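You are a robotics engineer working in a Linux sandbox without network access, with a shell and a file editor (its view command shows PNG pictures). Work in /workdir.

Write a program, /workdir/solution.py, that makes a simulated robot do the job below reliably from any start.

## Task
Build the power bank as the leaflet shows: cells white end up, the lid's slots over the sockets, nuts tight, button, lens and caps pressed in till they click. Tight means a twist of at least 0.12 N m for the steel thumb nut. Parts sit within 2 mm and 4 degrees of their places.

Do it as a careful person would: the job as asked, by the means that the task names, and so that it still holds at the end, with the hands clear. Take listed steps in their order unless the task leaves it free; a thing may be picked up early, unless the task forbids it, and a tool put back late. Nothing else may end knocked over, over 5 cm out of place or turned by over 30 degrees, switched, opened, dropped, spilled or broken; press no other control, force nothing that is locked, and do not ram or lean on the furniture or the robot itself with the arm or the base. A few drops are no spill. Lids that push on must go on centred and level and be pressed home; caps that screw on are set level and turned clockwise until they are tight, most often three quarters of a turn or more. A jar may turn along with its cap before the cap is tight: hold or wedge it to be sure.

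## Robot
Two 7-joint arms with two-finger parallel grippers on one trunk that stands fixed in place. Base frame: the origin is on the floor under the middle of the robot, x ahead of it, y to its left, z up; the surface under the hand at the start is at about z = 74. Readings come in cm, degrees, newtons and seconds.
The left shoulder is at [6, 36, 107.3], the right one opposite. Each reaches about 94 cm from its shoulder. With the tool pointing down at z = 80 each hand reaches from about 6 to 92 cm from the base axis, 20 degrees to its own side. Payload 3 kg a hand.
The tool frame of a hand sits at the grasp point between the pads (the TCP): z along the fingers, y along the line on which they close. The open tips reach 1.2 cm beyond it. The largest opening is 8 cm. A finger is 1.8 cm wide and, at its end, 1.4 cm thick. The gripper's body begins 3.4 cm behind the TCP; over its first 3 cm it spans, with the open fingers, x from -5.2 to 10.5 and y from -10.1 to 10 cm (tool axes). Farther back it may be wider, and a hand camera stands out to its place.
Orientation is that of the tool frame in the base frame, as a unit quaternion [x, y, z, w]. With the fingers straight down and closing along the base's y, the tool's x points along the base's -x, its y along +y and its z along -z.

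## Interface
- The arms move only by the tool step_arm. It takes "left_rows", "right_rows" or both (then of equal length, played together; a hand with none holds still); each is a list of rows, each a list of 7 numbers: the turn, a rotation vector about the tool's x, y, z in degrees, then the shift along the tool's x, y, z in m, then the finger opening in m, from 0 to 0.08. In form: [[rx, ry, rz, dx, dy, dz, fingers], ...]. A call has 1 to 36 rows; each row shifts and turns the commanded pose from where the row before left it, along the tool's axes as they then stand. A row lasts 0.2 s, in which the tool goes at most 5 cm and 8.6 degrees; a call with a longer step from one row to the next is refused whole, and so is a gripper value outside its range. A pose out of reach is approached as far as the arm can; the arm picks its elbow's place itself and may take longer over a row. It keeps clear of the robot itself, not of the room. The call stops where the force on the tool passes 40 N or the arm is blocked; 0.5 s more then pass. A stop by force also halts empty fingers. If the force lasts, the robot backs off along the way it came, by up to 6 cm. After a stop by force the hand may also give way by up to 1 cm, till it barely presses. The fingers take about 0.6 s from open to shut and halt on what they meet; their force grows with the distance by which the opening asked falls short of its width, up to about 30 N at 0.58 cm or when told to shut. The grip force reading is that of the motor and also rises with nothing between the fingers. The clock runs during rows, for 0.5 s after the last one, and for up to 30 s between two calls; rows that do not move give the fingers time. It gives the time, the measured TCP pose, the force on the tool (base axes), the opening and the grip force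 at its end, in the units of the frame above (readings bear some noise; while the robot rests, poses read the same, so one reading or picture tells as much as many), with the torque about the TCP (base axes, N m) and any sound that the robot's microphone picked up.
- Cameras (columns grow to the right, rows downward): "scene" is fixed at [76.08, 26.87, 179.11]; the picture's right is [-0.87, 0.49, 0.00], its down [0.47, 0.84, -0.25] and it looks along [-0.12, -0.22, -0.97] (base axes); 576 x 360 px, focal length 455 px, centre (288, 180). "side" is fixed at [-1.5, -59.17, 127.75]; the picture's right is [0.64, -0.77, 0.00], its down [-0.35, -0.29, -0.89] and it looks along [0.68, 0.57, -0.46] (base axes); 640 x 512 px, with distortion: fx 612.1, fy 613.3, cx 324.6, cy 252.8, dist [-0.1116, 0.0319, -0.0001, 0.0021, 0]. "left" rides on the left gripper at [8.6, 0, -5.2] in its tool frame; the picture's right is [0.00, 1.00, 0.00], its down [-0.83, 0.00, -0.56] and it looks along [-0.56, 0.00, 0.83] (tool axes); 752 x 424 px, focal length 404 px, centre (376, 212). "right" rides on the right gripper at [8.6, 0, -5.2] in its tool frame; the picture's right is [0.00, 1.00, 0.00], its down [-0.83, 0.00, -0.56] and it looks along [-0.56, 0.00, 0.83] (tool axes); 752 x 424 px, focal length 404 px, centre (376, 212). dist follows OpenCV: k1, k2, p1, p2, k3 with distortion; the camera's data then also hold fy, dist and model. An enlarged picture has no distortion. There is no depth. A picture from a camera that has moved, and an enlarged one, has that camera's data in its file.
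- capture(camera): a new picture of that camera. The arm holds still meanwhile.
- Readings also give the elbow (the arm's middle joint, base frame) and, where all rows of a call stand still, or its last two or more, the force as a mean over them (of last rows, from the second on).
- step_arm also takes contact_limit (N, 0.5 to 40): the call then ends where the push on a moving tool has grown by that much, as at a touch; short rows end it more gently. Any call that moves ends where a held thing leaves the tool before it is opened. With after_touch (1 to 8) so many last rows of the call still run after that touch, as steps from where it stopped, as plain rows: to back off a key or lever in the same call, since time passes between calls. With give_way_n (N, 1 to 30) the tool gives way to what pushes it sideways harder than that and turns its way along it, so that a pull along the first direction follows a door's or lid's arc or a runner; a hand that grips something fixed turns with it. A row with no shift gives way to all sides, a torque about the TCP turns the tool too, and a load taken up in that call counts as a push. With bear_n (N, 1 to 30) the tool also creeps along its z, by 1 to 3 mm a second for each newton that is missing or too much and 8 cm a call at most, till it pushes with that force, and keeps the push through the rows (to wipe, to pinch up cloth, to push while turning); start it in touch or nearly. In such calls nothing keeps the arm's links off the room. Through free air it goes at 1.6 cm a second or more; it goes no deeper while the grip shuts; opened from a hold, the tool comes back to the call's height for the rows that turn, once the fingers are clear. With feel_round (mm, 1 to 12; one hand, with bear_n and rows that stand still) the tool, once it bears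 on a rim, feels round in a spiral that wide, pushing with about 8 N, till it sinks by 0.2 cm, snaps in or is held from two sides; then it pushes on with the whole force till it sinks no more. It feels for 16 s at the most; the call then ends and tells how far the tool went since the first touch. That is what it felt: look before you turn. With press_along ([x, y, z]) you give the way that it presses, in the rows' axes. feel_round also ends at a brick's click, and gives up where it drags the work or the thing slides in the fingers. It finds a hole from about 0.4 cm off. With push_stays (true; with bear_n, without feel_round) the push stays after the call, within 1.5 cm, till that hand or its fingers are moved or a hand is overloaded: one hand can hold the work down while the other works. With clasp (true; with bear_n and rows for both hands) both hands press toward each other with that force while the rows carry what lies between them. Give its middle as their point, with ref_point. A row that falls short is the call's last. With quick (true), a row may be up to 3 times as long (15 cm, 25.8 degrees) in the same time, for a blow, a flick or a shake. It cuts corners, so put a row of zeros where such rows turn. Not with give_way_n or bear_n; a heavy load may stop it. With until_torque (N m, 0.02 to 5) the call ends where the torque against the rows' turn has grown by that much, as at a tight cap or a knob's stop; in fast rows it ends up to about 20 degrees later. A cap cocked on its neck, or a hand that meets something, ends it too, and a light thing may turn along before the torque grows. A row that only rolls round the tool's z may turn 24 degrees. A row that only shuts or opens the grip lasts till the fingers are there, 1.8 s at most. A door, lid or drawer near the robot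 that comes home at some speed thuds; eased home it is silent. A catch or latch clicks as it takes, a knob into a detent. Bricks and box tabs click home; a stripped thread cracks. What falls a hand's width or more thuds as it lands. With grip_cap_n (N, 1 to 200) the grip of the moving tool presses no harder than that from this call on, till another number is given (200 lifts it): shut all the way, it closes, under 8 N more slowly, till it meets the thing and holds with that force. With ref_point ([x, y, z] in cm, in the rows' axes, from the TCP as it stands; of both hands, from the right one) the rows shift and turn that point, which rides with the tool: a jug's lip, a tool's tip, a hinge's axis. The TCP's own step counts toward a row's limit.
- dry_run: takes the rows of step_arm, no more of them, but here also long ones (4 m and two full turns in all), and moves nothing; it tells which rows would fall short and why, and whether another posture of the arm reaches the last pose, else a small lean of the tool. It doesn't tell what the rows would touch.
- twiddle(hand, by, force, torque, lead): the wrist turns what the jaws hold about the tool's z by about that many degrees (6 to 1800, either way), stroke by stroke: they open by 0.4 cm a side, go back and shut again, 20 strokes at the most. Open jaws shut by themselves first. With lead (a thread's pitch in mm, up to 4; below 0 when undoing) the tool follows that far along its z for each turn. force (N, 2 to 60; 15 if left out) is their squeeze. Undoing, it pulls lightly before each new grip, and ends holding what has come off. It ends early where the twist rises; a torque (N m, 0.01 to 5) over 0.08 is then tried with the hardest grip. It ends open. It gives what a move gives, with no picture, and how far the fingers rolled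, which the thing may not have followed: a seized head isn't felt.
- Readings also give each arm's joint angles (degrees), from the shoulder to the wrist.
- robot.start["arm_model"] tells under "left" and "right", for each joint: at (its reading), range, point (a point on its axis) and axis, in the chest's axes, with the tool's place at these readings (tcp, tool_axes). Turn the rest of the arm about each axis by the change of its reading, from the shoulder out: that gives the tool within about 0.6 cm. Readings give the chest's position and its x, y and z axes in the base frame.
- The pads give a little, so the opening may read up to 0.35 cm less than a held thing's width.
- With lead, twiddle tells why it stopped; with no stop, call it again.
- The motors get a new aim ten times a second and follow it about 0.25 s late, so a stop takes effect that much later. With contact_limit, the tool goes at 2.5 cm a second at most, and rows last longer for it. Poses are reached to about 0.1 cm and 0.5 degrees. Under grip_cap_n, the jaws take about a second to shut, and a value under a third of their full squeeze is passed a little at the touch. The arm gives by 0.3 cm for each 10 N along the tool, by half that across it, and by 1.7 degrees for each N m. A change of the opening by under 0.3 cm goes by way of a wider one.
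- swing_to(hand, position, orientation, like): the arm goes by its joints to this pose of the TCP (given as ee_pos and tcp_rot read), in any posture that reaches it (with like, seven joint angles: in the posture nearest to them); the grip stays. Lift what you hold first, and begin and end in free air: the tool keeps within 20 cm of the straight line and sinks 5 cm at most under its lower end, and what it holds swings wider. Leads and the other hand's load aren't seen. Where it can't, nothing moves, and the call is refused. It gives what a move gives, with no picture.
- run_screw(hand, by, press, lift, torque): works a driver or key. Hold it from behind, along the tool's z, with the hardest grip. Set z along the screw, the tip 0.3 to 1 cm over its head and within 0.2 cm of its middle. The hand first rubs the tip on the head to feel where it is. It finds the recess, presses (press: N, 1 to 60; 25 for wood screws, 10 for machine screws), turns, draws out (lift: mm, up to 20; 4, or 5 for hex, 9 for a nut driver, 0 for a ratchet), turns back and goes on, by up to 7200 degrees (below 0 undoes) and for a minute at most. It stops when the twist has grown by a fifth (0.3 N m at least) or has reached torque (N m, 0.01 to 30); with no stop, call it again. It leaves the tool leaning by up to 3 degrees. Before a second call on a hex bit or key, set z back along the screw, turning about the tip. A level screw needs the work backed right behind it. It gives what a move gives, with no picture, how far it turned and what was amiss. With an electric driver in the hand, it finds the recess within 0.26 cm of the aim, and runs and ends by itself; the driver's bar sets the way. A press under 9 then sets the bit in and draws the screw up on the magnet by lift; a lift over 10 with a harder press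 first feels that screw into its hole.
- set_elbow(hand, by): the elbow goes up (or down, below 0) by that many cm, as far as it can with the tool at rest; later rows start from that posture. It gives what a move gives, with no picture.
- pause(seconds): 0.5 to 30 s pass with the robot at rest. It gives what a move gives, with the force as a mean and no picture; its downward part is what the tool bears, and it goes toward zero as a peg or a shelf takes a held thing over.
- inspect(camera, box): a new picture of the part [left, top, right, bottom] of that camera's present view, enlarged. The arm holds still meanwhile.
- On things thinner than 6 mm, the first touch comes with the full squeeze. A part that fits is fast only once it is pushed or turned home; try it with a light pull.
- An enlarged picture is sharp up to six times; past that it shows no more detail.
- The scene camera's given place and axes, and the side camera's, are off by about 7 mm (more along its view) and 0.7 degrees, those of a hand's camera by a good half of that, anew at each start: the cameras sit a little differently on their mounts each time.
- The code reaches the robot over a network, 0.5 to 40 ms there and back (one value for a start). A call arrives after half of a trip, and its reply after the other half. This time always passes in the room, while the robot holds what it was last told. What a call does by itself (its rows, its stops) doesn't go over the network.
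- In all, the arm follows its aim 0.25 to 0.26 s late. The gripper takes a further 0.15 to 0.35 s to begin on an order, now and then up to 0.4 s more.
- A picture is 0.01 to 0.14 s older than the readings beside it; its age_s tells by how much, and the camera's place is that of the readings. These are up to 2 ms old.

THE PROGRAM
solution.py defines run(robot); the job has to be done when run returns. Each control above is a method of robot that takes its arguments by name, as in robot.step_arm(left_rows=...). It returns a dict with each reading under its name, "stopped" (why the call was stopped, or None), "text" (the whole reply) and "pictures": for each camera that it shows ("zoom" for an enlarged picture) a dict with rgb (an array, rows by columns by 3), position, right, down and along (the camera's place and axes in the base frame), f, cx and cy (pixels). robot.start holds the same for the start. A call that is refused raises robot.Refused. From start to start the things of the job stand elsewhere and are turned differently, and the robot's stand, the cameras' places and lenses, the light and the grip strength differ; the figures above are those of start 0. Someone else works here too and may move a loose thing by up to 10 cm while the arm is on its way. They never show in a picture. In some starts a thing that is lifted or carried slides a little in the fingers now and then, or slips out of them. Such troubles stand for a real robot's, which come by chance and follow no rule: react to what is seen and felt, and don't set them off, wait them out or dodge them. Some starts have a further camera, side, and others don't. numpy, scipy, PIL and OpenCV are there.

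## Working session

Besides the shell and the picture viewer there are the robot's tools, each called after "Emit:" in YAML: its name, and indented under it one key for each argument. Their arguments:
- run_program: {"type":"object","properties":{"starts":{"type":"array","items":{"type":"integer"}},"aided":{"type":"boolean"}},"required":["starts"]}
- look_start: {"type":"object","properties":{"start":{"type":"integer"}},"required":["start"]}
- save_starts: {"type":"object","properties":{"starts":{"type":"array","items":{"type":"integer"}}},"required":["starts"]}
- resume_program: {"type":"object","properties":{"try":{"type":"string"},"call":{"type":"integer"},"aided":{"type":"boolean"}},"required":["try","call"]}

Start 0 reads:
time_s: 0.0
left_ee_pos: [45.47, 31.81, 105.93]
left_tcp_rot: [0.0, 1.0, 0.0, 0.0]
left_ft_force: [-0.1, 0.1, -0.4]
left_ft_torque: [0.0, -0.03, -0.01]
left_width: 8.03
left_gripper_force: 0.2
left_joint angles: [3.2, -25.7, 2.8, 146.7, 1.4, 59.0, 4.9]
left_elbow: [-0.26, 36.04, 139.66]
right_ee_pos: [56.23, -14.27, 108.07]
right_tcp_rot: [0.0, 1.0, 0.0, 0.0]
right_ft_force: [0.4, -0.6, -0.9]
right_ft_torque: [-0.04, -0.05, 0.01]
right_width: 8.01
right_gripper_force: 0.1
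right_joint angles: [15.5, -0.5, 7.9, 117.6, 0.1, 62.8, 23.3]
right_elbow: [13.31, -32.75, 139.09]
chest position: [-0.02, -0.0, 107.29]
chest axes: [[1.0, 0.0, 0.0], [0.0, 1.0, 0.0], [0.0, 0.0, 1.0]]
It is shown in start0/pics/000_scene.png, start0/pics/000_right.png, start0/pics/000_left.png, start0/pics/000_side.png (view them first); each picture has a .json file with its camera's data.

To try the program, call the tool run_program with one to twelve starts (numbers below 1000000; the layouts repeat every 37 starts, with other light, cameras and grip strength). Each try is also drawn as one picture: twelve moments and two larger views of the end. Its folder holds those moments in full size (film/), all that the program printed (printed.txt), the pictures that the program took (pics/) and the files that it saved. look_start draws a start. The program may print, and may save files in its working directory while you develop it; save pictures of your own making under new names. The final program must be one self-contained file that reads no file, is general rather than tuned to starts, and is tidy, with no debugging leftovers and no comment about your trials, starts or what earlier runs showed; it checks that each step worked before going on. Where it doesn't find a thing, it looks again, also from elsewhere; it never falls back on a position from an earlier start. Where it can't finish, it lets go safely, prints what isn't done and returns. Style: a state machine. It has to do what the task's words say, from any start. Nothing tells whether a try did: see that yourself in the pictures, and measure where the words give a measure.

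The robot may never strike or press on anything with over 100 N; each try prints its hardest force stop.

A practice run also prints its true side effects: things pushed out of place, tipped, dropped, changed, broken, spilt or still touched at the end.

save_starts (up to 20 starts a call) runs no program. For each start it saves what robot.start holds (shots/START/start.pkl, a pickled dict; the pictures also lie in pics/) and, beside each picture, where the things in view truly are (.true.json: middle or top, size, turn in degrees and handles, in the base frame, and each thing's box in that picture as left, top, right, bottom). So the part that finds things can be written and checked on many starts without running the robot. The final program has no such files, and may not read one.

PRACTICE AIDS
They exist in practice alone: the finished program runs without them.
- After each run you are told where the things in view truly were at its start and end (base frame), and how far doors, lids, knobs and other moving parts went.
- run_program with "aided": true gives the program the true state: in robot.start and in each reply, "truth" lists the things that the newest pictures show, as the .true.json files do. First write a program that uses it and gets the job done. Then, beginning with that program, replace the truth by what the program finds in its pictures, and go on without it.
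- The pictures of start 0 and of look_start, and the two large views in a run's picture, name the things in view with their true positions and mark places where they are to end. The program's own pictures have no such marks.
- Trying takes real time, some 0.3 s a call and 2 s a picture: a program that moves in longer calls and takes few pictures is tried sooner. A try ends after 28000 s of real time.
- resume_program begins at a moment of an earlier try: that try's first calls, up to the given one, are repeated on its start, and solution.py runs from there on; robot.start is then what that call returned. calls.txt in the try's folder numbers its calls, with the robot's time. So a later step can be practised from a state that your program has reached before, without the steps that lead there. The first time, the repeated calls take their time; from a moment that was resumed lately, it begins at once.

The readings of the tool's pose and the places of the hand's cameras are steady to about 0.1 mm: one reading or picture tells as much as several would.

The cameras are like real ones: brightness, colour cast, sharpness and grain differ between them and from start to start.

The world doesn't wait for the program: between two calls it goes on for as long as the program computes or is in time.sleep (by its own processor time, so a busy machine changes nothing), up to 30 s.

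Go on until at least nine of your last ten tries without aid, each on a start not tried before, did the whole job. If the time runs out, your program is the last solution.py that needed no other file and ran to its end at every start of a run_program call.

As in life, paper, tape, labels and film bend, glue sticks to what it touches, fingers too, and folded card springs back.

```bash
cd /workdir; ls -laR . | head -50; cat start0/pics/*.json | head -200; nproc; free -g
```

```text
.:
total 16
drwxr-xr-x  4 agent agent 4096 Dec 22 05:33 .
drwxr-xr-x 22 root  root  4096 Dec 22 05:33 ..
drwxr-xr-x  2 agent agent 4096 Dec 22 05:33 pics
drwxr-xr-x  3 agent agent 4096 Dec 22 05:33 start0

./pics:
total 8
drwxr-xr-x 2 agent agent 4096 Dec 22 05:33 .
drwxr-xr-x 4 agent agent 4096 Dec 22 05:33 ..

./start0:
total 12
drwxr-xr-x 3 agent agent 4096 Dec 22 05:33 .
drwxr-xr-x 4 agent agent 4096 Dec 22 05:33 ..
drwxr-xr-x 2 agent agent 4096 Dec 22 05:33 pics

./start0/pics:
total 1484
drwxr-xr-x 2 agent agent   4096 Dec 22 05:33 .
drwxr-xr-x 3 agent agent   4096 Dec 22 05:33 ..
-rw-r--r-- 1 agent agent    191 Jan  1  1970 000_left.json
-rw-r--r-- 1 agent agent 373977 Jan  1  1970 000_left.png
-rw-r--r-- 1 agent agent    193 Jan  1  1970 000_right.json
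-rw-r--r-- 1 agent agent 385724 Jan  1  1970 000_right.png
-rw-r--r-- 1 agent agent    195 Jan  1  1970 000_scene.json
-rw-r--r-- 1 agent agent 314030 Jan  1  1970 000_scene.png
-rw-r--r-- 1 agent agent    274 Jan  1  1970 000_side.json
-rw-r--r-- 1 agent agent 410568 Jan  1  1970 000_side.png
{"position": [36.84, 31.76, 111.18], "right": [0.0001, 1.0, -0.0003], "down": [0.8262, 0.0, 0.5634], "along": [0.5634, -0.0003, -0.8262], "f": 403.7, "cx": 376.0, "cy": 212.0, "age_s": 0.032}{"position": [47.53, -14.22, 113.29], "right": [-0.0, 1.0, -0.0004], "down": [0.8262, 0.0002, 0.5634], "along": [0.5634, -0.0003, -0.8262], "f": 403.7, "cx": 376.0, "cy": 212.0, "age_s": 0.026}{"position": [76.08, 26.87, 179.11], "right": [-0.8721, 0.4893, 0.0], "down": [0.4732, 0.8433, -0.2549], "along": [-0.1247, -0.2223, -0.967], "f": 455.4, "cx": 288.0, "cy": 180.0, "age_s": 0.027}{"position": [-1.5, -59.17, 127.75], "right": [0.6397, -0.7686, 0.0], "down": [-0.3525, -0.2934, -0.8886], "along": [0.683, 0.5684, -0.4586], "f": 612.1, "cx": 324.6, "cy": 252.8, "fy": 613.3, "dist": [-0.1116, 0.0319, -0.0001, 0.0021, 0], "model": "radial", "age_s": 0.035}2
               total        used        free      shared  buff/cache   available
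Mem:               3           0           3           0           0           3
Swap:              0           0           0
```

View /workdir/start0/pics/000_scene.png

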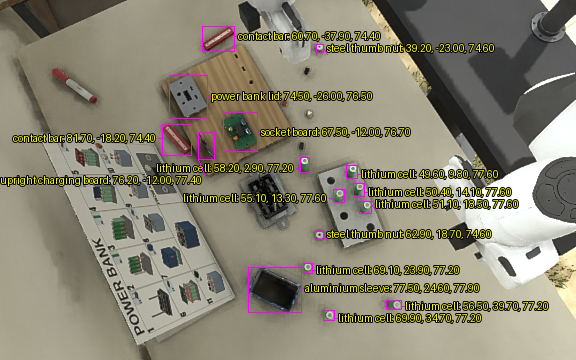

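View /workdir/start0/pics/000_right.png

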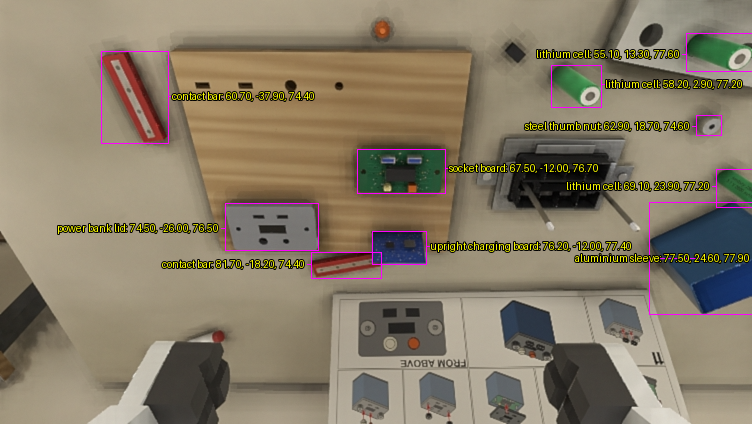

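View /workdir/start0/pics/000_left.png

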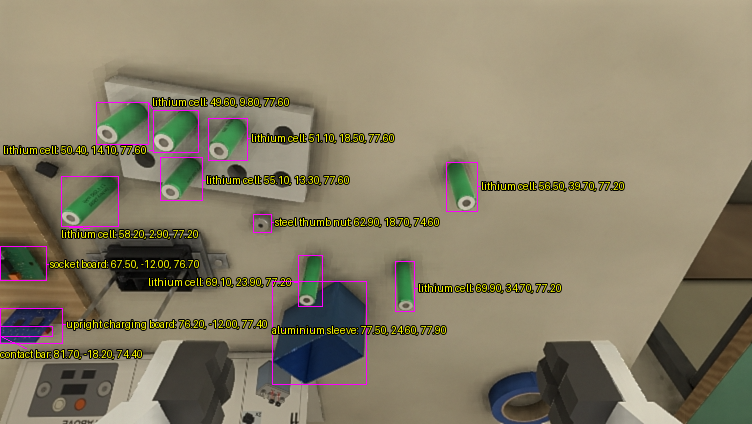

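View /workdir/start0/pics/000_side.png

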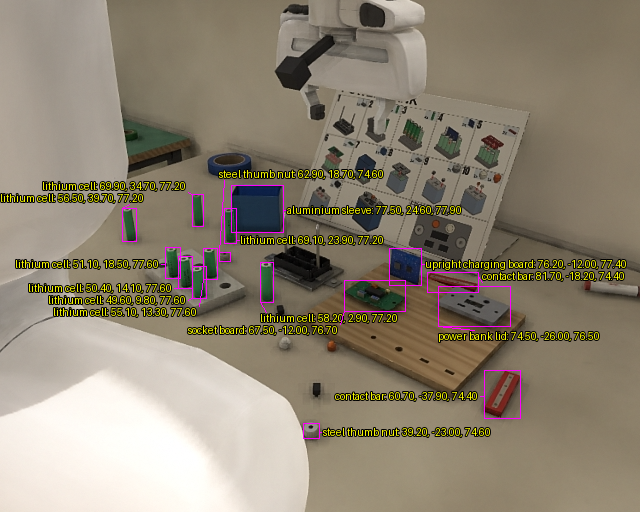

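Emit:
save_starts:
  starts: [0,1,2,3,4,5,6,7,8,9,10,11,12,13,14,15,16,17,18,19]

```text
shots/0: start.pkl, pics/000_scene.true.json, pics/000_right.true.json, pics/000_left.true.json, pics/000_side.true.json
shots/1: start.pkl, pics/000_scene.true.json, pics/000_right.true.json, pics/000_left.true.json, pics/000_side.true.json
shots/2: start.pkl, pics/000_scene.true.json, pics/000_right.true.json, pics/000_left.true.json, pics/000_side.true.json
shots/3: start.pkl, pics/000_scene.true.json, pics/000_right.true.json, pics/000_left.true.json, pics/000_side.true.json
shots/4: start.pkl, pics/000_scene.true.json, pics/000_right.true.json, pics/000_left.true.json, pics/000_side.true.json
shots/5: start.pkl, pics/000_scene.true.json, pics/000_right.true.json, pics/000_left.true.json, pics/000_side.true.json
shots/6: start.pkl, pics/000_scene.true.json, pics/000_right.true.json, pics/000_left.true.json, pics/000_side.true.json
shots/7: start.pkl, pics/000_scene.true.json, pics/000_right.true.json, pics/000_left.true.json, pics/000_side.true.json
shots/8: start.pkl, pics/000_scene.true.json, pics/000_right.true.json, pics/000_left.true.json, pics/000_side.true.json
shots/9: start.pkl, pics/000_scene.true.json, pics/000_right.true.json, pics/000_left.true.json, pics/000_side.true.json
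shots/10: start.pkl, pics/000_scene.true.json, pics/000_right.true.json, pics/000_left.true.json, pics/000_side.true.json
shots/11: start.pkl, pics/000_scene.true.json, pics/000_right.true.json, pics/000_left.true.json, pics/000_side.true.json
shots/12: start.pkl, pics/000_scene.true.json, pics/000_right.true.json, pics/000_left.true.json, pics/000_side.true.json
shots/13: start.pkl, pics/000_scene.true.json, pics/000_right.true.json, pics/000_left.true.json, pics/000_side.true.json
shots/14: start.pkl, pics/000_scene.true.json, pics/000_right.true.json, pics/000_left.true.json, pics/000_side.true.json
shots/15: start.pkl, pics/000_scene.true.json, pics/000_right.true.json, pics/000_left.true.json, pics/000_side.true.json
shots/16: start.pkl, pics/000_scene.true.json, pics/000_right.true.json, pics/000_left.true.json, pics/000_side.true.json
shots/17: start.pkl, pics/000_scene.true.json, pics/000_right.true.json, pics/000_left.true.json, pics/000_side.true.json
shots/18: start.pkl, pics/000_scene.true.json, pics/000_right.true.json, pics/000_left.true.json, pics/000_side.true.json
shots/19: start.pkl, pics/000_scene.true.json, pics/000_right.true.json, pics/000_left.true.json, pics/000_side.true.json
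```

```bash
cd /workdir; ls shots/0/pics; python3 -c "
import json,pickle
for c in ['scene','right','left','side']:
    t=json.load(open(f'shots/0/pics/000_{c}.true.json'))
    print(c)
    if isinstance(t,list):
        for x in t: print('  ',x)
    else: print(json.dumps(t)[:6000])
s=pickle.load(open('shots/0/start.pkl','rb'))
for k,v in s.items():
    if k!='pictures': print(k,repr(v)[:3000])
for k,v in s['pictures'].items(): print(k,{a:(b if a!='rgb' else b.shape) for a,b in v.items()})
"; python3 -V; python3 -c "import cv2,scipy,numpy;print(cv2.__version__,scipy.__version__,numpy.__version__)"; pip list 2>/dev/null
```

```text
000_left.json
000_left.png
000_left.true.json
000_right.json
000_right.png
000_right.true.json
000_scene.json
000_scene.png
000_scene.true.json
000_side.json
000_side.png
000_side.true.json
scene
{"time_s": 0.0, "things": [{"name": "lithium cell", "centre": [56.5, 39.7, 77.2], "size": [1.8, 1.8, 6.5], "yaw": 61.0, "tilt": 0, "foot_top_z": [74.0, 80.5], "box": [386, 300, 401, 309]}, {"name": "lithium cell", "centre": [51.1, 18.5, 77.6], "size": [1.8, 1.8, 6.5], "yaw": -53.0, "tilt": 0, "foot_top_z": [74.4, 80.9], "box": [359, 201, 371, 213]}, {"name": "lithium cell", "centre": [50.4, 14.1, 77.6], "size": [1.8, 1.8, 6.5], "yaw": -6.0, "tilt": 0, "foot_top_z": [74.4, 80.9], "box": [353, 183, 364, 196]}, {"name": "lithium cell", "centre": [49.6, 9.8, 77.6], "size": [1.8, 1.8, 6.5], "yaw": 41.0, "tilt": 0, "foot_top_z": [74.4, 80.9], "box": [346, 165, 357, 178]}, {"name": "lithium cell", "centre": [69.9, 34.7, 77.2], "size": [1.8, 1.8, 6.5], "yaw": 99.0, "tilt": 0, "foot_top_z": [74.0, 80.5], "box": [323, 310, 334, 320]}, {"name": "lithium cell", "centre": [69.1, 23.9, 77.2], "size": [1.8, 1.8, 6.5], "yaw": -16.0, "tilt": 0, "foot_top_z": [74.0,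 80.5], "box": [303, 263, 312, 273]}, {"name": "lithium cell", "centre": [55.1, 13.3, 77.6], "size": [1.8, 1.8, 6.5], "yaw": -178.0, "tilt": 0, "foot_top_z": [74.4, 80.9], "box": [333, 189, 344, 202]}, {"name": "lithium cell", "centre": [58.2, 2.9, 77.2], "size": [1.8, 1.8, 6.5], "yaw": -129.0, "tilt": 0, "foot_top_z": [74.0, 80.5], "box": [300, 157, 309, 172]}, {"name": "upright charging board", "centre": [76.2, -12.0, 77.4], "size": [5.8, 0.8, 6.0], "yaw": -90.0, "tilt": 3, "foot_top_z": [74.4, 80.4], "box": [198, 132, 214, 159]}, {"name": "contact bar", "centre": [60.7, -37.9, 74.4], "size": [8.5, 2.2, 0.9], "yaw": 8.0, "tilt": 0, "foot_top_z": [74.0, 74.9], "box": [202, 26, 234, 51]}, {"name": "contact bar", "centre": [81.7, -18.2, 74.4], "size": [8.5, 2.2, 0.9], "yaw": 103.0, "tilt": 0, "foot_top_z": [74.0, 74.9], "box": [162, 124, 191, 155]}, {"name": "socket board", "centre": [67.5, -12.0, 76.7], "size": [8.8, 5.0, 0.9], "yaw": -90.0, "tilt": 0, "foot_top_z": [76.2, 77.1], "box": [223, 112, 257, 151]}, {"name": "aluminium sleeve", "centre": [77.5, 24.6, 77.9], "size": [9.6, 6.0, 7.8], "yaw": -53.0, "tilt": 0, "foot_top_z": [74.0, 81.8], "box": [248, 267, 301, 312]}, {"name": "power bank lid", "centre": [74.5, -26.0, 76.5], "size": [9.6, 6.0, 0.7], "yaw": -90.0, "tilt": 0, "foot_top_z": [76.2, 76.9], "box": [169, 75, 207, 118]}, {"name": "steel thumb nut", "centre": [62.9, 18.7, 74.6], "size": [1.8, 1.8, 1.3], "yaw": 131.0, "tilt": 0, "foot_top_z": [74.0, 75.3], "box": [315, 231, 323, 239]}, {"name": "steel thumb nut", "centre": [39.2, -23.0, 74.6], "size": [1.8, 1.8, 1.3], "yaw": -148.0, "tilt": 0, "foot_top_z": [74.0, 75.3], "box": [316, 44, 323, 52]}]}
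right
{"time_s": 0.0, "things": [{"name": "lithium cell", "centre": [56.5, 39.7, 77.2], "size": [1.8, 1.8, 6.5], "yaw": 61.0, "tilt": 0, "foot_top_z": [74.0, 80.5]}, {"name": "lithium cell", "centre": [51.1, 18.5, 77.6], "size": [1.8, 1.8, 6.5], "yaw": -53.0, "tilt": 0, "foot_top_z": [74.4, 80.9]}, {"name": "lithium cell", "centre": [50.4, 14.1, 77.6], "size": [1.8, 1.8, 6.5], "yaw": -6.0, "tilt": 0, "foot_top_z": [74.4, 80.9]}, {"name": "lithium cell", "centre": [49.6, 9.8, 77.6], "size": [1.8, 1.8, 6.5], "yaw": 41.0, "tilt": 0, "foot_top_z": [74.4, 80.9]}, {"name": "lithium cell", "centre": [69.9, 34.7, 77.2], "size": [1.8, 1.8, 6.5], "yaw": 99.0, "tilt": 0, "foot_top_z": [74.0, 80.5]}, {"name": "lithium cell", "centre": [69.1, 23.9, 77.2], "size": [1.8, 1.8, 6.5], "yaw": -16.0, "tilt": 0, "foot_top_z": [74.0, 80.5], "box": [716, 169, 752, 207]}, {"name": "lithium cell", "centre": [55.1, 13.3, 77.6], "size": [1.8, 1.8, 6.5], "yaw": -178.0, "tilt": 0, "foot_top_z": [74.4, 80.9], "box": [686, 33, 752, 71]}, {"name": "lithium cell", "centre": [58.2, 2.9, 77.2], "size": [1.8, 1.8, 6.5], "yaw": -129.0, "tilt": 0, "foot_top_z": [74.0, 80.5], "box": [551, 65, 601, 107]}, {"name": "upright charging board", "centre": [76.2, -12.0, 77.4], "size": [5.8, 0.8, 6.0], "yaw": -90.0, "tilt": 3, "foot_top_z": [74.4, 80.4], "box": [372, 231, 426, 264]}, {"name": "contact bar", "centre": [60.7, -37.9, 74.4], "size": [8.5, 2.2, 0.9], "yaw": 8.0, "tilt": 0, "foot_top_z": [74.0, 74.9], "box": [101, 51, 168, 143]}, {"name": "contact bar", "centre": [81.7, -18.2, 74.4], "size": [8.5, 2.2, 0.9], "yaw": 103.0, "tilt": 0, "foot_top_z": [74.0, 74.9], "box": [311, 252, 381, 278]}, {"name": "socket board", "centre": [67.5, -12.0, 76.7], "size": [8.8, 5.0, 0.9], "yaw": -90.0, "tilt": 0, "foot_top_z":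 [76.2, 77.1], "box": [357, 149, 445, 193]}, {"name": "aluminium sleeve", "centre": [77.5, 24.6, 77.9], "size": [9.6, 6.0, 7.8], "yaw": -53.0, "tilt": 0, "foot_top_z": [74.0, 81.8], "box": [649, 202, 752, 314]}, {"name": "power bank lid", "centre": [74.5, -26.0, 76.5], "size": [9.6, 6.0, 0.7], "yaw": -90.0, "tilt": 0, "foot_top_z": [76.2, 76.9], "box": [225, 203, 318, 250]}, {"name": "steel thumb nut", "centre": [62.9, 18.7, 74.6], "size": [1.8, 1.8, 1.3], "yaw": 131.0, "tilt": 0, "foot_top_z": [74.0, 75.3], "box": [696, 115, 721, 135]}, {"name": "steel thumb nut", "centre": [39.2, -23.0, 74.6], "size": [1.8, 1.8, 1.3], "yaw": -148.0, "tilt": 0, "foot_top_z": [74.0, 75.3]}]}
left
{"time_s": 0.0, "things": [{"name": "lithium cell", "centre": [56.5, 39.7, 77.2], "size": [1.8, 1.8, 6.5], "yaw": 61.0, "tilt": 0, "foot_top_z": [74.0, 80.5], "box": [446, 162, 477, 211]}, {"name": "lithium cell", "centre": [51.1, 18.5, 77.6], "size": [1.8, 1.8, 6.5], "yaw": -53.0, "tilt": 0, "foot_top_z": [74.4, 80.9], "box": [208, 118, 247, 160]}, {"name": "lithium cell", "centre": [50.4, 14.1, 77.6], "size": [1.8, 1.8, 6.5], "yaw": -6.0, "tilt": 0, "foot_top_z": [74.4, 80.9], "box": [153, 110, 198, 152]}, {"name": "lithium cell", "centre": [49.6, 9.8, 77.6], "size": [1.8, 1.8, 6.5], "yaw": 41.0, "tilt": 0, "foot_top_z": [74.4, 80.9], "box": [96, 102, 148, 144]}, {"name": "lithium cell", "centre": [69.9, 34.7, 77.2], "size": [1.8, 1.8, 6.5], "yaw": 99.0, "tilt": 0, "foot_top_z": [74.0, 80.5], "box": [395, 261, 414, 311]}, {"name": "lithium cell", "centre": [69.1, 23.9, 77.2], "size": [1.8, 1.8, 6.5], "yaw": -16.0, "tilt": 0, "foot_top_z": [74.0, 80.5], "box": [298, 255, 322, 306]}, {"name": "lithium cell", "centre": [55.1, 13.3, 77.6], "size": [1.8, 1.8, 6.5], "yaw": -178.0, "tilt": 0, "foot_top_z":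 [74.4, 80.9], "box": [160, 157, 202, 200]}, {"name": "lithium cell", "centre": [58.2, 2.9, 77.2], "size": [1.8, 1.8, 6.5], "yaw": -129.0, "tilt": 0, "foot_top_z": [74.0, 80.5], "box": [61, 176, 118, 226]}, {"name": "upright charging board", "centre": [76.2, -12.0, 77.4], "size": [5.8, 0.8, 6.0], "yaw": -90.0, "tilt": 3, "foot_top_z": [74.4, 80.4], "box": [0, 308, 62, 343]}, {"name": "contact bar", "centre": [60.7, -37.9, 74.4], "size": [8.5, 2.2, 0.9], "yaw": 8.0, "tilt": 0, "foot_top_z": [74.0, 74.9]}, {"name": "contact bar", "centre": [81.7, -18.2, 74.4], "size": [8.5, 2.2, 0.9], "yaw": 103.0, "tilt": 0, "foot_top_z": [74.0, 74.9], "box": [0, 326, 52, 336]}, {"name": "socket board", "centre": [67.5, -12.0, 76.7], "size": [8.8, 5.0, 0.9], "yaw": -90.0, "tilt": 0, "foot_top_z": [76.2, 77.1], "box": [0, 246, 46, 280]}, {"name": "aluminium sleeve", "centre": [77.5, 24.6, 77.9], "size": [9.6, 6.0, 7.8], "yaw": -53.0, "tilt": 0, "foot_top_z": [74.0, 81.8], "box": [272, 281, 366, 384]}, {"name": "power bank lid", "centre": [74.5, -26.0, 76.5], "size": [9.6, 6.0, 0.7], "yaw": -90.0, "tilt": 0, "foot_top_z": [76.2, 76.9]}, {"name": "steel thumb nut", "centre": [62.9, 18.7, 74.6], "size": [1.8, 1.8, 1.3], "yaw": 131.0, "tilt": 0, "foot_top_z": [74.0, 75.3], "box": [253, 214, 271, 232]}, {"name": "steel thumb nut", "centre": [39.2, -23.0, 74.6], "size": [1.8, 1.8, 1.3], "yaw": -148.0, "tilt": 0, "foot_top_z": [74.0, 75.3]}]}
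side
{"time_s": 0.0, "things": [{"name": "lithium cell", "centre": [56.5, 39.7, 77.2], "size": [1.8, 1.8, 6.5], "yaw": 61.0, "tilt": 0, "foot_top_z": [74.0, 80.5], "box": [122, 208, 136, 241]}, {"name": "lithium cell", "centre": [51.1, 18.5, 77.6], "size": [1.8, 1.8, 6.5], "yaw": -53.0, "tilt": 0, "foot_top_z": [74.4, 80.9], "box": [165, 247, 180, 278]}, {"name": "lithium cell", "centre": [50.4, 14.1, 77.6], "size": [1.8, 1.8, 6.5], "yaw": -6.0, "tilt": 0, "foot_top_z": [74.4, 80.9], "box": [178, 256, 192, 288]}, {"name": "lithium cell", "centre": [49.6, 9.8, 77.6], "size": [1.8, 1.8, 6.5], "yaw": 41.0, "tilt": 0, "foot_top_z": [74.4, 80.9], "box": [192, 266, 206, 298]}, {"name": "lithium cell", "centre": [69.9, 34.7, 77.2], "size": [1.8, 1.8, 6.5], "yaw": 99.0, "tilt": 0, "foot_top_z": [74.0, 80.5], "box": [192, 194, 203, 226]}, {"name": "lithium cell", "centre": [69.1, 23.9, 77.2], "size": [1.8, 1.8, 6.5], "yaw": -16.0, "tilt": 0, "foot_top_z": [74.0, 80.5], "box": [224, 208, 236, 243]}, {"name": "lithium cell", "centre": [55.1, 13.3, 77.6], "size": [1.8, 1.8, 6.5], "yaw": -178.0, "tilt": 0, "foot_top_z": [74.4, 80.9], "box": [203, 248, 217, 279]}, {"name": "lithium cell", "centre": [58.2, 2.9, 77.2], "size": [1.8, 1.8, 6.5], "yaw": -129.0, "tilt": 0, "foot_top_z": [74.0, 80.5], "box": [260, 262, 273, 302]}, {"name": "upright charging board", "centre": [76.2, -12.0, 77.4], "size": [5.8, 0.8, 6.0], "yaw": -90.0, "tilt": 3, "foot_top_z": [74.4, 80.4], "box": [389, 248, 421, 285]}, {"name": "contact bar", "centre": [60.7, -37.9, 74.4], "size": [8.5, 2.2, 0.9], "yaw": 8.0, "tilt": 0, "foot_top_z": [74.0, 74.9], "box": [484, 370, 520, 418]}, {"name": "contact bar", "centre": [81.7, -18.2, 74.4], "size": [8.5, 2.2, 0.9], "yaw": 103.0, "tilt": 0, "foot_top_z": [74.0, 74.9], "box":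 [427, 272, 478, 292]}, {"name": "socket board", "centre": [67.5, -12.0, 76.7], "size": [8.8, 5.0, 0.9], "yaw": -90.0, "tilt": 0, "foot_top_z": [76.2, 77.1], "box": [344, 280, 405, 311]}, {"name": "aluminium sleeve", "centre": [77.5, 24.6, 77.9], "size": [9.6, 6.0, 7.8], "yaw": -53.0, "tilt": 0, "foot_top_z": [74.0, 81.8], "box": [231, 185, 283, 232]}, {"name": "power bank lid", "centre": [74.5, -26.0, 76.5], "size": [9.6, 6.0, 0.7], "yaw": -90.0, "tilt": 0, "foot_top_z": [76.2, 76.9], "box": [438, 286, 510, 326]}, {"name": "steel thumb nut", "centre": [62.9, 18.7, 74.6], "size": [1.8, 1.8, 1.3], "yaw": 131.0, "tilt": 0, "foot_top_z": [74.0, 75.3], "box": [219, 252, 230, 261]}, {"name": "steel thumb nut", "centre": [39.2, -23.0, 74.6], "size": [1.8, 1.8, 1.3], "yaw": -148.0, "tilt": 0, "foot_top_z": [74.0, 75.3], "box": [303, 423, 319, 438]}]}
stopped None
text 'time_s: 0.0\nleft_ee_pos: [45.47, 31.81, 105.93]\nleft_tcp_rot: [0.0, 1.0, 0.0, 0.0]\nleft_ft_force: [-0.1, 0.1, -0.4]\nleft_ft_torque: [0.0, -0.03, -0.01]\nleft_width: 8.03\nleft_gripper_force: 0.2\nleft_joint angles: [3.2, -25.7, 2.8, 146.7, 1.4, 59.0, 4.9]\nleft_elbow: [-0.26, 36.04, 139.66]\nright_ee_pos: [56.23, -14.27, 108.07]\nright_tcp_rot: [0.0, 1.0, 0.0, 0.0]\nright_ft_force: [0.4, -0.6, -0.9]\nright_ft_torque: [-0.04, -0.05, 0.01]\nright_width: 8.01\nright_gripper_force: 0.1\nright_joint angles: [15.5, -0.5, 7.9, 117.6, 0.1, 62.8, 23.3]\nright_elbow: [13.31, -32.75, 139.09]\nchest position: [-0.02, -0.0, 107.29]\nchest axes: [[1.0, 0.0, 0.0], [0.0, 1.0, 0.0], [0.0, 0.0, 1.0]]'
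time_s 0.0
left_ee_pos [45.47, 31.81, 105.93]
left_tcp_rot [0.0, 1.0, 0.0, 0.0]
left_ft_force [-0.1, 0.1, -0.4]
left_ft_torque [0.0, -0.03, -0.01]
left_width 8.03
left_gripper_force 0.2
left_joint angles [3.2, -25.7, 2.8, 146.7, 1.4, 59.0, 4.9]
left_elbow [-0.26, 36.04, 139.66]
right_ee_pos [56.23, -14.27, 108.07]
right_tcp_rot [0.0, 1.0, 0.0, 0.0]
right_ft_force [0.4, -0.6, -0.9]
right_ft_torque [-0.04, -0.05, 0.01]
right_width 8.01
right_gripper_force 0.1
right_joint angles [15.5, -0.5, 7.9, 117.6, 0.1, 62.8, 23.3]
right_elbow [13.31, -32.75, 139.09]
chest position [-0.02, -0.0, 107.29]
chest axes [[1.0, 0.0, 0.0], [0.0, 1.0, 0.0], [0.0, 0.0, 1.0]]
arm_model {'left': {'at': [3.18, -25.73, 2.76, 146.71, 1.4, 59.0, 4.95], 'range': [[-164.0, 164.0], [-99.0, 99.0], [-164.0, 164.0], [6.0, 174.0], [-164.0, 164.0], [-33.0, 179.0], [-209.0, 119.0]], 'point': [[6.0, 36.0, 0.0], [6.0, 36.0, 0.0], [-7.7, 36.76, 28.47], [-0.31, 35.95, 32.04], [36.7, 32.55, 19.34], [36.7, 32.55, 19.34], [45.47, 31.79, 8.64]], 'axis': [[0.0, 0.0, -1.0], [0.0555, 0.9985, 0.0], [0.4334, -0.0241, -0.9009], [0.0987, 0.9949, 0.0209], [-0.854, 0.0739, 0.515], [0.0863, 0.9963, 0.0], [-0.0001, 0.0, 1.0]], 'slides': [False, False, False, False, False, False, False], 'tcp': [45.47, 31.79, -1.36], 'tool_axes': [[-1.0, 0.0, -0.0001], [0.0, 1.0, 0.0], [0.0001, 0.0, -1.0]]}, 'right': {'at': [15.5, -0.46, 7.88, 117.64, 0.07, 62.81, 23.35], 'range': [[-164.0, 164.0], [-99.0, 99.0], [-164.0, 164.0], [6.0, 174.0], [-164.0, 164.0], [-33.0, 179.0], [-209.0, 119.0]], 'point': [[6.0, -36.0, 0.0], [6.0, -36.0, 0.0], [5.76, -36.07, 31.6], [13.33, -32.79, 31.66], [48.15, -17.76, 21.46], [48.15, -17.76, 21.46], [56.23, -14.27, 10.76]], 'axis': [[0.0, 0.0, 1.0], [-0.2672, 0.9637, 0.0], [-0.0077, -0.0021, 1.0], [-0.3967, 0.9179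, -0.0011], [0.8167, 0.3524, -0.4569], [-0.3962, 0.9182, 0.0], [0.0001, 0.0, -1.0]], 'slides': [False, False, False, False, False, False, False], 'tcp': [56.23, -14.27, 0.76], 'tool_axes': [[-1.0, 0.0001, -0.0001], [0.0001, 1.0, 0.0], [0.0001, 0.0, -1.0]]}}
scene {'position': array([ 76.08,  26.87, 179.11]), 'right': array([-0.8721,  0.4893,  0.    ]), 'down': array([ 0.4732,  0.8433, -0.2549]), 'along': array([-0.1247, -0.2223, -0.967 ]), 'f': 455.4, 'cx': 288.0, 'cy': 180.0, 'age_s': 0.027, 'rgb': (360, 576, 3)}
right {'position': array([ 47.53, -14.22, 113.29]), 'right': array([-0.e+00,  1.e+00, -4.e-04]), 'down': array([8.262e-01, 2.000e-04, 5.634e-01]), 'along': array([ 5.634e-01, -3.000e-04, -8.262e-01]), 'f': 403.7, 'cx': 376.0, 'cy': 212.0, 'age_s': 0.026, 'rgb': (424, 752, 3)}
left {'position': array([ 36.84,  31.76, 111.18]), 'right': array([ 1.e-04,  1.e+00, -3.e-04]), 'down': array([0.8262, 0.    , 0.5634]), 'along': array([ 5.634e-01, -3.000e-04, -8.262e-01]), 'f': 403.7, 'cx': 376.0, 'cy': 212.0, 'age_s': 0.032, 'rgb': (424, 752, 3)}
side {'position': array([ -1.5 , -59.17, 127.75]), 'right': array([ 0.6397, -0.7686,  0.    ]), 'down': array([-0.3525, -0.2934, -0.8886]), 'along': array([ 0.683 ,  0.5684, -0.4586]), 'f': 612.1, 'cx': 324.6, 'cy': 252.8, 'fy': 613.3, 'dist': array([-1.116e-01,  3.190e-02, -1.000e-04,  2.100e-03,  0.000e+00]), 'model': 'radial', 'age_s': 0.035, 'rgb': (512, 640, 3)}
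Python 3.13.15
4.12.0 1.16.1 2.3.5
```

Emit:
save_starts:
  starts: [20,21,22,23,24,25,26,27,28,29,30,31,32,33,34,35,36]

```text
shots/20: start.pkl, pics/000_scene.true.json, pics/000_right.true.json, pics/000_left.true.json, pics/000_side.true.json
shots/21: start.pkl, pics/000_scene.true.json, pics/000_right.true.json, pics/000_left.true.json, pics/000_side.true.json
shots/22: start.pkl, pics/000_scene.true.json, pics/000_right.true.json, pics/000_left.true.json, pics/000_side.true.json
shots/23: start.pkl, pics/000_scene.true.json, pics/000_right.true.json, pics/000_left.true.json, pics/000_side.true.json
shots/24: start.pkl, pics/000_scene.true.json, pics/000_right.true.json, pics/000_left.true.json, pics/000_side.true.json
shots/25: start.pkl, pics/000_scene.true.json, pics/000_right.true.json, pics/000_left.true.json, pics/000_side.true.json
shots/26: start.pkl, pics/000_scene.true.json, pics/000_right.true.json, pics/000_left.true.json, pics/000_side.true.json
shots/27: start.pkl, pics/000_scene.true.json, pics/000_right.true.json, pics/000_left.true.json, pics/000_side.true.json
shots/28: start.pkl, pics/000_scene.true.json, pics/000_right.true.json, pics/000_left.true.json, pics/000_side.true.json
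shots/29: start.pkl, pics/000_scene.true.json, pics/000_right.true.json, pics/000_left.true.json, pics/000_side.true.json
shots/30: start.pkl, pics/000_scene.true.json, pics/000_right.true.json, pics/000_left.true.json, pics/000_side.true.json
shots/31: start.pkl, pics/000_scene.true.json, pics/000_right.true.json, pics/000_left.true.json, pics/000_side.true.json
shots/32: start.pkl, pics/000_scene.true.json, pics/000_right.true.json, pics/000_left.true.json, pics/000_side.true.json
shots/33: start.pkl, pics/000_scene.true.json, pics/000_right.true.json, pics/000_left.true.json, pics/000_side.true.json
shots/34: start.pkl, pics/000_scene.true.json, pics/000_right.true.json, pics/000_left.true.json, pics/000_side.true.json
shots/35: start.pkl, pics/000_scene.true.json, pics/000_right.true.json, pics/000_left.true.json, pics/000_side.true.json
shots/36: start.pkl, pics/000_scene.true.json, pics/000_right.true.json, pics/000_left.true.json, pics/000_side.true.json
```

```bash
cd /workdir; mkdir -p dev v; cat > dev/mont.py <<'E'
import pickle,sys,numpy as np,cv2
cam=sys.argv[1]; starts=[int(a) for a in sys.argv[3:]]
ims=[]
for s in starts:
    st=pickle.load(open(f'shots/{s}/start.pkl','rb'))
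    if cam not in st['pictures']: continue
    im=st['pictures'][cam]['rgb'][:,:,::-1].copy()
    im=cv2.resize(im,(640,int(640*im.shape[0]/im.shape[1])))
    cv2.putText(im,str(s),(5,25),0,0.9,(0,0,255),2)
    ims.append(im)
h=max(i.shape[0] for i in ims)
ims=[np.pad(i,((0,h-i.shape[0]),(0,0),(0,0))) for i in ims]
while len(ims)%3: ims.append(np.zeros_like(ims[0]))
cv2.imwrite(sys.argv[2],np.vstack([np.hstack(ims[i:i+3]) for i in range(0,len(ims),3)]))
E
python3 dev/mont.py scene v/m1.png 0 1 2 3 4 5 6 7 8 9 10 11
python3 - <<'E'
import pickle,json,numpy as np
for s in range(37):
    st=pickle.load(open(f'shots/{s}/start.pkl','rb'))
    p=st['pictures']
    print(s,st['left_ee_pos'],st['right_ee_pos'],st['chest position'],{k:(v['rgb'].shape[:2],round(v['f'])) for k,v in p.items()},p['scene']['position'])
E
```

```text
0 [45.47, 31.81, 105.93] [56.23, -14.27, 108.07] [-0.02, -0.0, 107.29] {'scene': ((360, 576), 455), 'right': ((424, 752), 404), 'left': ((424, 752), 404), 'side': ((512, 640), 612)} [ 76.08  26.87 179.11]
1 [52.35, 18.03, 100.71] [62.67, -21.19, 108.99] [0.01, 0.02, 107.3] {'scene': ((360, 576), 442), 'right': ((424, 752), 404), 'left': ((424, 752), 404), 'side': ((512, 640), 588)} [ 83.96   6.53 180.67]
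2 [62.11, 27.52, 100.67] [47.93, -21.92, 104.56] [-0.0, 0.01, 107.31] {'scene': ((360, 576), 375), 'right': ((424, 752), 404), 'left': ((424, 752), 404), 'side': ((512, 640), 498)} [ 28.91  -3.99 182.67]
3 [46.69, 22.46, 99.56] [60.0, -27.27, 103.95] [-0.0, -0.0, 107.28] {'scene': ((360, 576), 494), 'right': ((424, 752), 404), 'left': ((424, 752), 404), 'side': ((512, 640), 576)} [ 22.41   5.22 178.21]
4 [56.99, 31.14, 101.38] [59.92, -17.03, 103.13] [-0.02, -0.02, 107.29] {'scene': ((360, 576), 461), 'right': ((424, 752), 404), 'left': ((424, 752), 404), 'side': ((512, 640), 565)} [ 81.82   7.96 184.08]
5 [53.66, 26.78, 100.57] [47.93, -18.66, 104.87] [-0.0, -0.01, 107.31] {'scene': ((360, 576), 494), 'right': ((424, 752), 404), 'left': ((424, 752), 404), 'side': ((512, 640), 619)} [ 48.87 -16.52 186.58]
6 [52.44, 23.66, 99.48] [67.5, -17.29, 98.99] [-0.0, -0.0, 107.29] {'scene': ((360, 576), 430), 'right': ((424, 752), 404), 'left': ((424, 752), 404), 'side': ((512, 640), 563)} [ 82.82  20.1  182.15]
7 [52.74, 38.09, 102.85] [40.61, -6.12, 107.9] [-0.0, -0.0, 107.31] {'scene': ((360, 576), 486), 'right': ((424, 752), 404), 'left': ((424, 752), 404), 'side': ((512, 640), 483)} [ 17.54 -84.13 112.43]
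8 [65.85, 20.66, 106.08] [60.81, -26.38, 99.24] [0.0, 0.02, 107.31] {'scene': ((360, 576), 490), 'right': ((424, 752), 404), 'left': ((424, 752), 404), 'side': ((512, 640), 619)} [ 35.61 -13.11 182.69]
9 [59.58, 29.4, 101.63] [53.25, -25.72, 102.05] [-0.02, 0.01, 107.3] {'scene': ((360, 576), 492), 'right': ((424, 752), 404), 'left': ((424, 752), 404), 'side': ((512, 640), 547)} [ 21.63  80.64 117.71]
10 [57.08, 40.22, 101.51] [65.77, -10.92, 102.49] [-0.0, -0.01, 107.29] {'scene': ((360, 576), 414), 'right': ((424, 752), 404), 'left': ((424, 752), 404), 'side': ((512, 640), 576)} [ 26.8  -72.81 137.39]
11 [49.35, 40.07, 102.93] [53.19, -14.76, 100.37] [-0.01, -0.0, 107.3] {'scene': ((360, 576), 439), 'right': ((424, 752), 404), 'left': ((424, 752), 404), 'side': ((512, 640), 551)} [ 77.05  72.15 149.29]
12 [62.41, 14.47, 106.61] [55.22, -35.05, 99.74] [0.01, -0.01, 107.31] {'scene': ((360, 576), 364), 'right': ((424, 752), 404), 'left': ((424, 752), 404), 'side': ((512, 640), 619)} [ 40.   -32.52 183.35]
13 [58.73, 27.29, 98.75] [48.6, -19.77, 104.89] [0.01, -0.01, 107.29] {'scene': ((360, 576), 368), 'right': ((424, 752), 404), 'left': ((424, 752), 404), 'side': ((512, 640), 504)} [ 97.23 -10.79 180.34]
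14 [58.76, 11.88, 100.54] [45.39, -24.52, 99.9] [0.01, 0.01, 107.29] {'scene': ((360, 576), 494), 'right': ((424, 752), 404), 'left': ((424, 752), 404), 'side': ((512, 640), 524)} [ 18.99 -99.45 109.21]
15 [66.25, 21.24, 105.0] [50.74, -24.31, 105.97] [-0.0, -0.01, 107.3] {'scene': ((360, 576), 494), 'right': ((424, 752), 404), 'left': ((424, 752), 404), 'side': ((512, 640), 535)} [ 37.21  66.95 110.07]
16 [56.96, 29.28, 104.48] [52.97, -18.43, 102.18] [0.0, 0.03, 107.3] {'scene': ((360, 576), 494), 'right': ((424, 752), 404), 'left': ((424, 752), 404), 'side': ((512, 640), 619)} [ 14.93 -80.58 108.02]
17 [60.29, 17.65, 103.43] [55.08, -32.0, 105.97] [-0.01, -0.01, 107.29] {'scene': ((360, 576), 484), 'right': ((424, 752), 404), 'left': ((424, 752), 404), 'side': ((512, 640), 579)} [  13.56 -101.21  107.25]
18 [52.72, 38.26, 105.52] [58.24, -10.55, 106.18] [-0.0, -0.01, 107.31] {'scene': ((360, 576), 389), 'right': ((424, 752), 404), 'left': ((424, 752), 404), 'side': ((512, 640), 581)} [ 39.61 -80.5  137.  ]
19 [46.32, 26.18, 102.68] [62.09, -10.14, 106.77] [-0.0, 0.01, 107.29] {'scene': ((360, 576), 436), 'right': ((424, 752), 404), 'left': ((424, 752), 404), 'side': ((512, 640), 570)} [  9.34 -66.33 137.63]
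20 [63.59, 24.3, 109.03] [57.44, -25.9, 107.88] [-0.0, -0.0, 107.3] {'scene': ((360, 576), 398), 'right': ((424, 752), 404), 'left': ((424, 752), 404), 'side': ((512, 640), 576)} [ 46.88 -17.43 186.51]
21 [61.13, 19.87, 109.45] [49.74, -32.92, 100.05] [0.01, -0.0, 107.3] {'scene': ((360, 576), 484), 'right': ((424, 752), 404), 'left': ((424, 752), 404), 'side': ((512, 640), 594)} [  55.29 -103.28  108.01]
22 [47.93, 7.57, 100.88] [47.81, -29.56, 102.34] [-0.01, 0.01, 107.3] {'scene': ((360, 576), 492), 'right': ((424, 752), 404), 'left': ((424, 752), 404), 'side': ((512, 640), 529)} [  11.11 -103.96  108.29]
23 [61.82, 13.52, 99.15] [47.85, -34.33, 107.9] [-0.01, -0.0, 107.29] {'scene': ((360, 576), 482), 'right': ((424, 752), 404), 'left': ((424, 752), 404), 'side': ((512, 640), 540)} [ 101.53 -103.41  171.01]
24 [58.38, 19.93, 100.96] [48.41, -26.82, 104.79] [-0.0, 0.0, 107.31] {'scene': ((360, 576), 360), 'right': ((424, 752), 404), 'left': ((424, 752), 404), 'side': ((512, 640), 504)} [ 89.97 -80.82 148.27]
25 [49.83, 31.24, 105.39] [62.04, -20.25, 102.13] [0.0, -0.01, 107.3] {'scene': ((360, 576), 473), 'right': ((424, 752), 404), 'left': ((424, 752), 404), 'side': ((512, 640), 619)} [ 80.     0.91 183.76]
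26 [49.51, 31.22, 101.35] [60.55, -16.36, 108.2] [0.02, 0.01, 107.3] {'scene': ((360, 576), 474), 'right': ((424, 752), 404), 'left': ((424, 752), 404), 'side': ((512, 640), 619)} [ 76.66  16.96 184.32]
27 [49.29, 25.5, 103.87] [58.33, -18.61, 102.03] [-0.0, 0.01, 107.3] {'scene': ((360, 576), 457), 'right': ((424, 752), 404), 'left': ((424, 752), 404), 'side': ((512, 640), 619)} [ 23.69 -85.3  127.46]
28 [53.56, 31.35, 106.29] [62.53, -25.21, 102.42] [0.03, -0.0, 107.3] {'scene': ((360, 576), 493), 'right': ((424, 752), 404), 'left': ((424, 752), 404), 'side': ((512, 640), 531)} [ 74.66   8.17 181.99]
29 [59.48, 31.55, 103.37] [50.78, -11.96, 105.7] [-0.01, 0.01, 107.29] {'scene': ((360, 576), 457), 'right': ((424, 752), 404), 'left': ((424, 752), 404), 'side': ((512, 640), 619)} [ 23.07 -86.54 123.03]
30 [43.16, 29.71, 100.92] [47.83, -8.22, 104.24] [-0.0, 0.01, 107.31] {'scene': ((360, 576), 372), 'right': ((424, 752), 404), 'left': ((424, 752), 404), 'side': ((512, 640), 542)} [ 48.83  58.39 164.41]
31 [49.57, 21.03, 100.35] [57.89, -31.31, 102.99] [0.0, 0.0, 107.29] {'scene': ((360, 576), 331), 'right': ((424, 752), 404), 'left': ((424, 752), 404), 'side': ((512, 640), 540)} [ 75.62 -68.5  156.67]
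32 [56.09, 26.39, 106.12] [56.61, -16.8, 108.26] [-0.01, 0.0, 107.3] {'scene': ((360, 576), 400), 'right': ((424, 752), 404), 'left': ((424, 752), 404), 'side': ((512, 640), 550)} [ 89.93  -4.08 178.12]
33 [61.71, 31.12, 101.81] [55.74, -21.88, 105.21] [-0.01, 0.0, 107.31] {'scene': ((360, 576), 447), 'right': ((424, 752), 404), 'left': ((424, 752), 404), 'side': ((512, 640), 607)} [ 38.58 -98.47 126.6 ]
34 [54.38, 22.57, 107.06] [66.25, -18.44, 100.77] [-0.01, 0.01, 107.3] {'scene': ((360, 576), 494), 'right': ((424, 752), 404), 'left': ((424, 752), 404), 'side': ((512, 640), 619)} [  3.06 -69.73 147.5 ]
35 [43.96, 31.87, 102.79] [60.39, -20.61, 99.29] [0.01, 0.01, 107.3] {'scene': ((360, 576), 494), 'right': ((424, 752), 404), 'left': ((424, 752), 404), 'side': ((512, 640), 619)} [ 37.16   7.05 177.96]
36 [56.0, 35.46, 102.83] [66.3, -17.29, 101.9] [0.01, 0.01, 107.29] {'scene': ((360, 576), 438), 'right': ((424, 752), 404), 'left': ((424, 752), 404), 'side': ((512, 640), 619)} [ 84.39  59.42 159.87]
```

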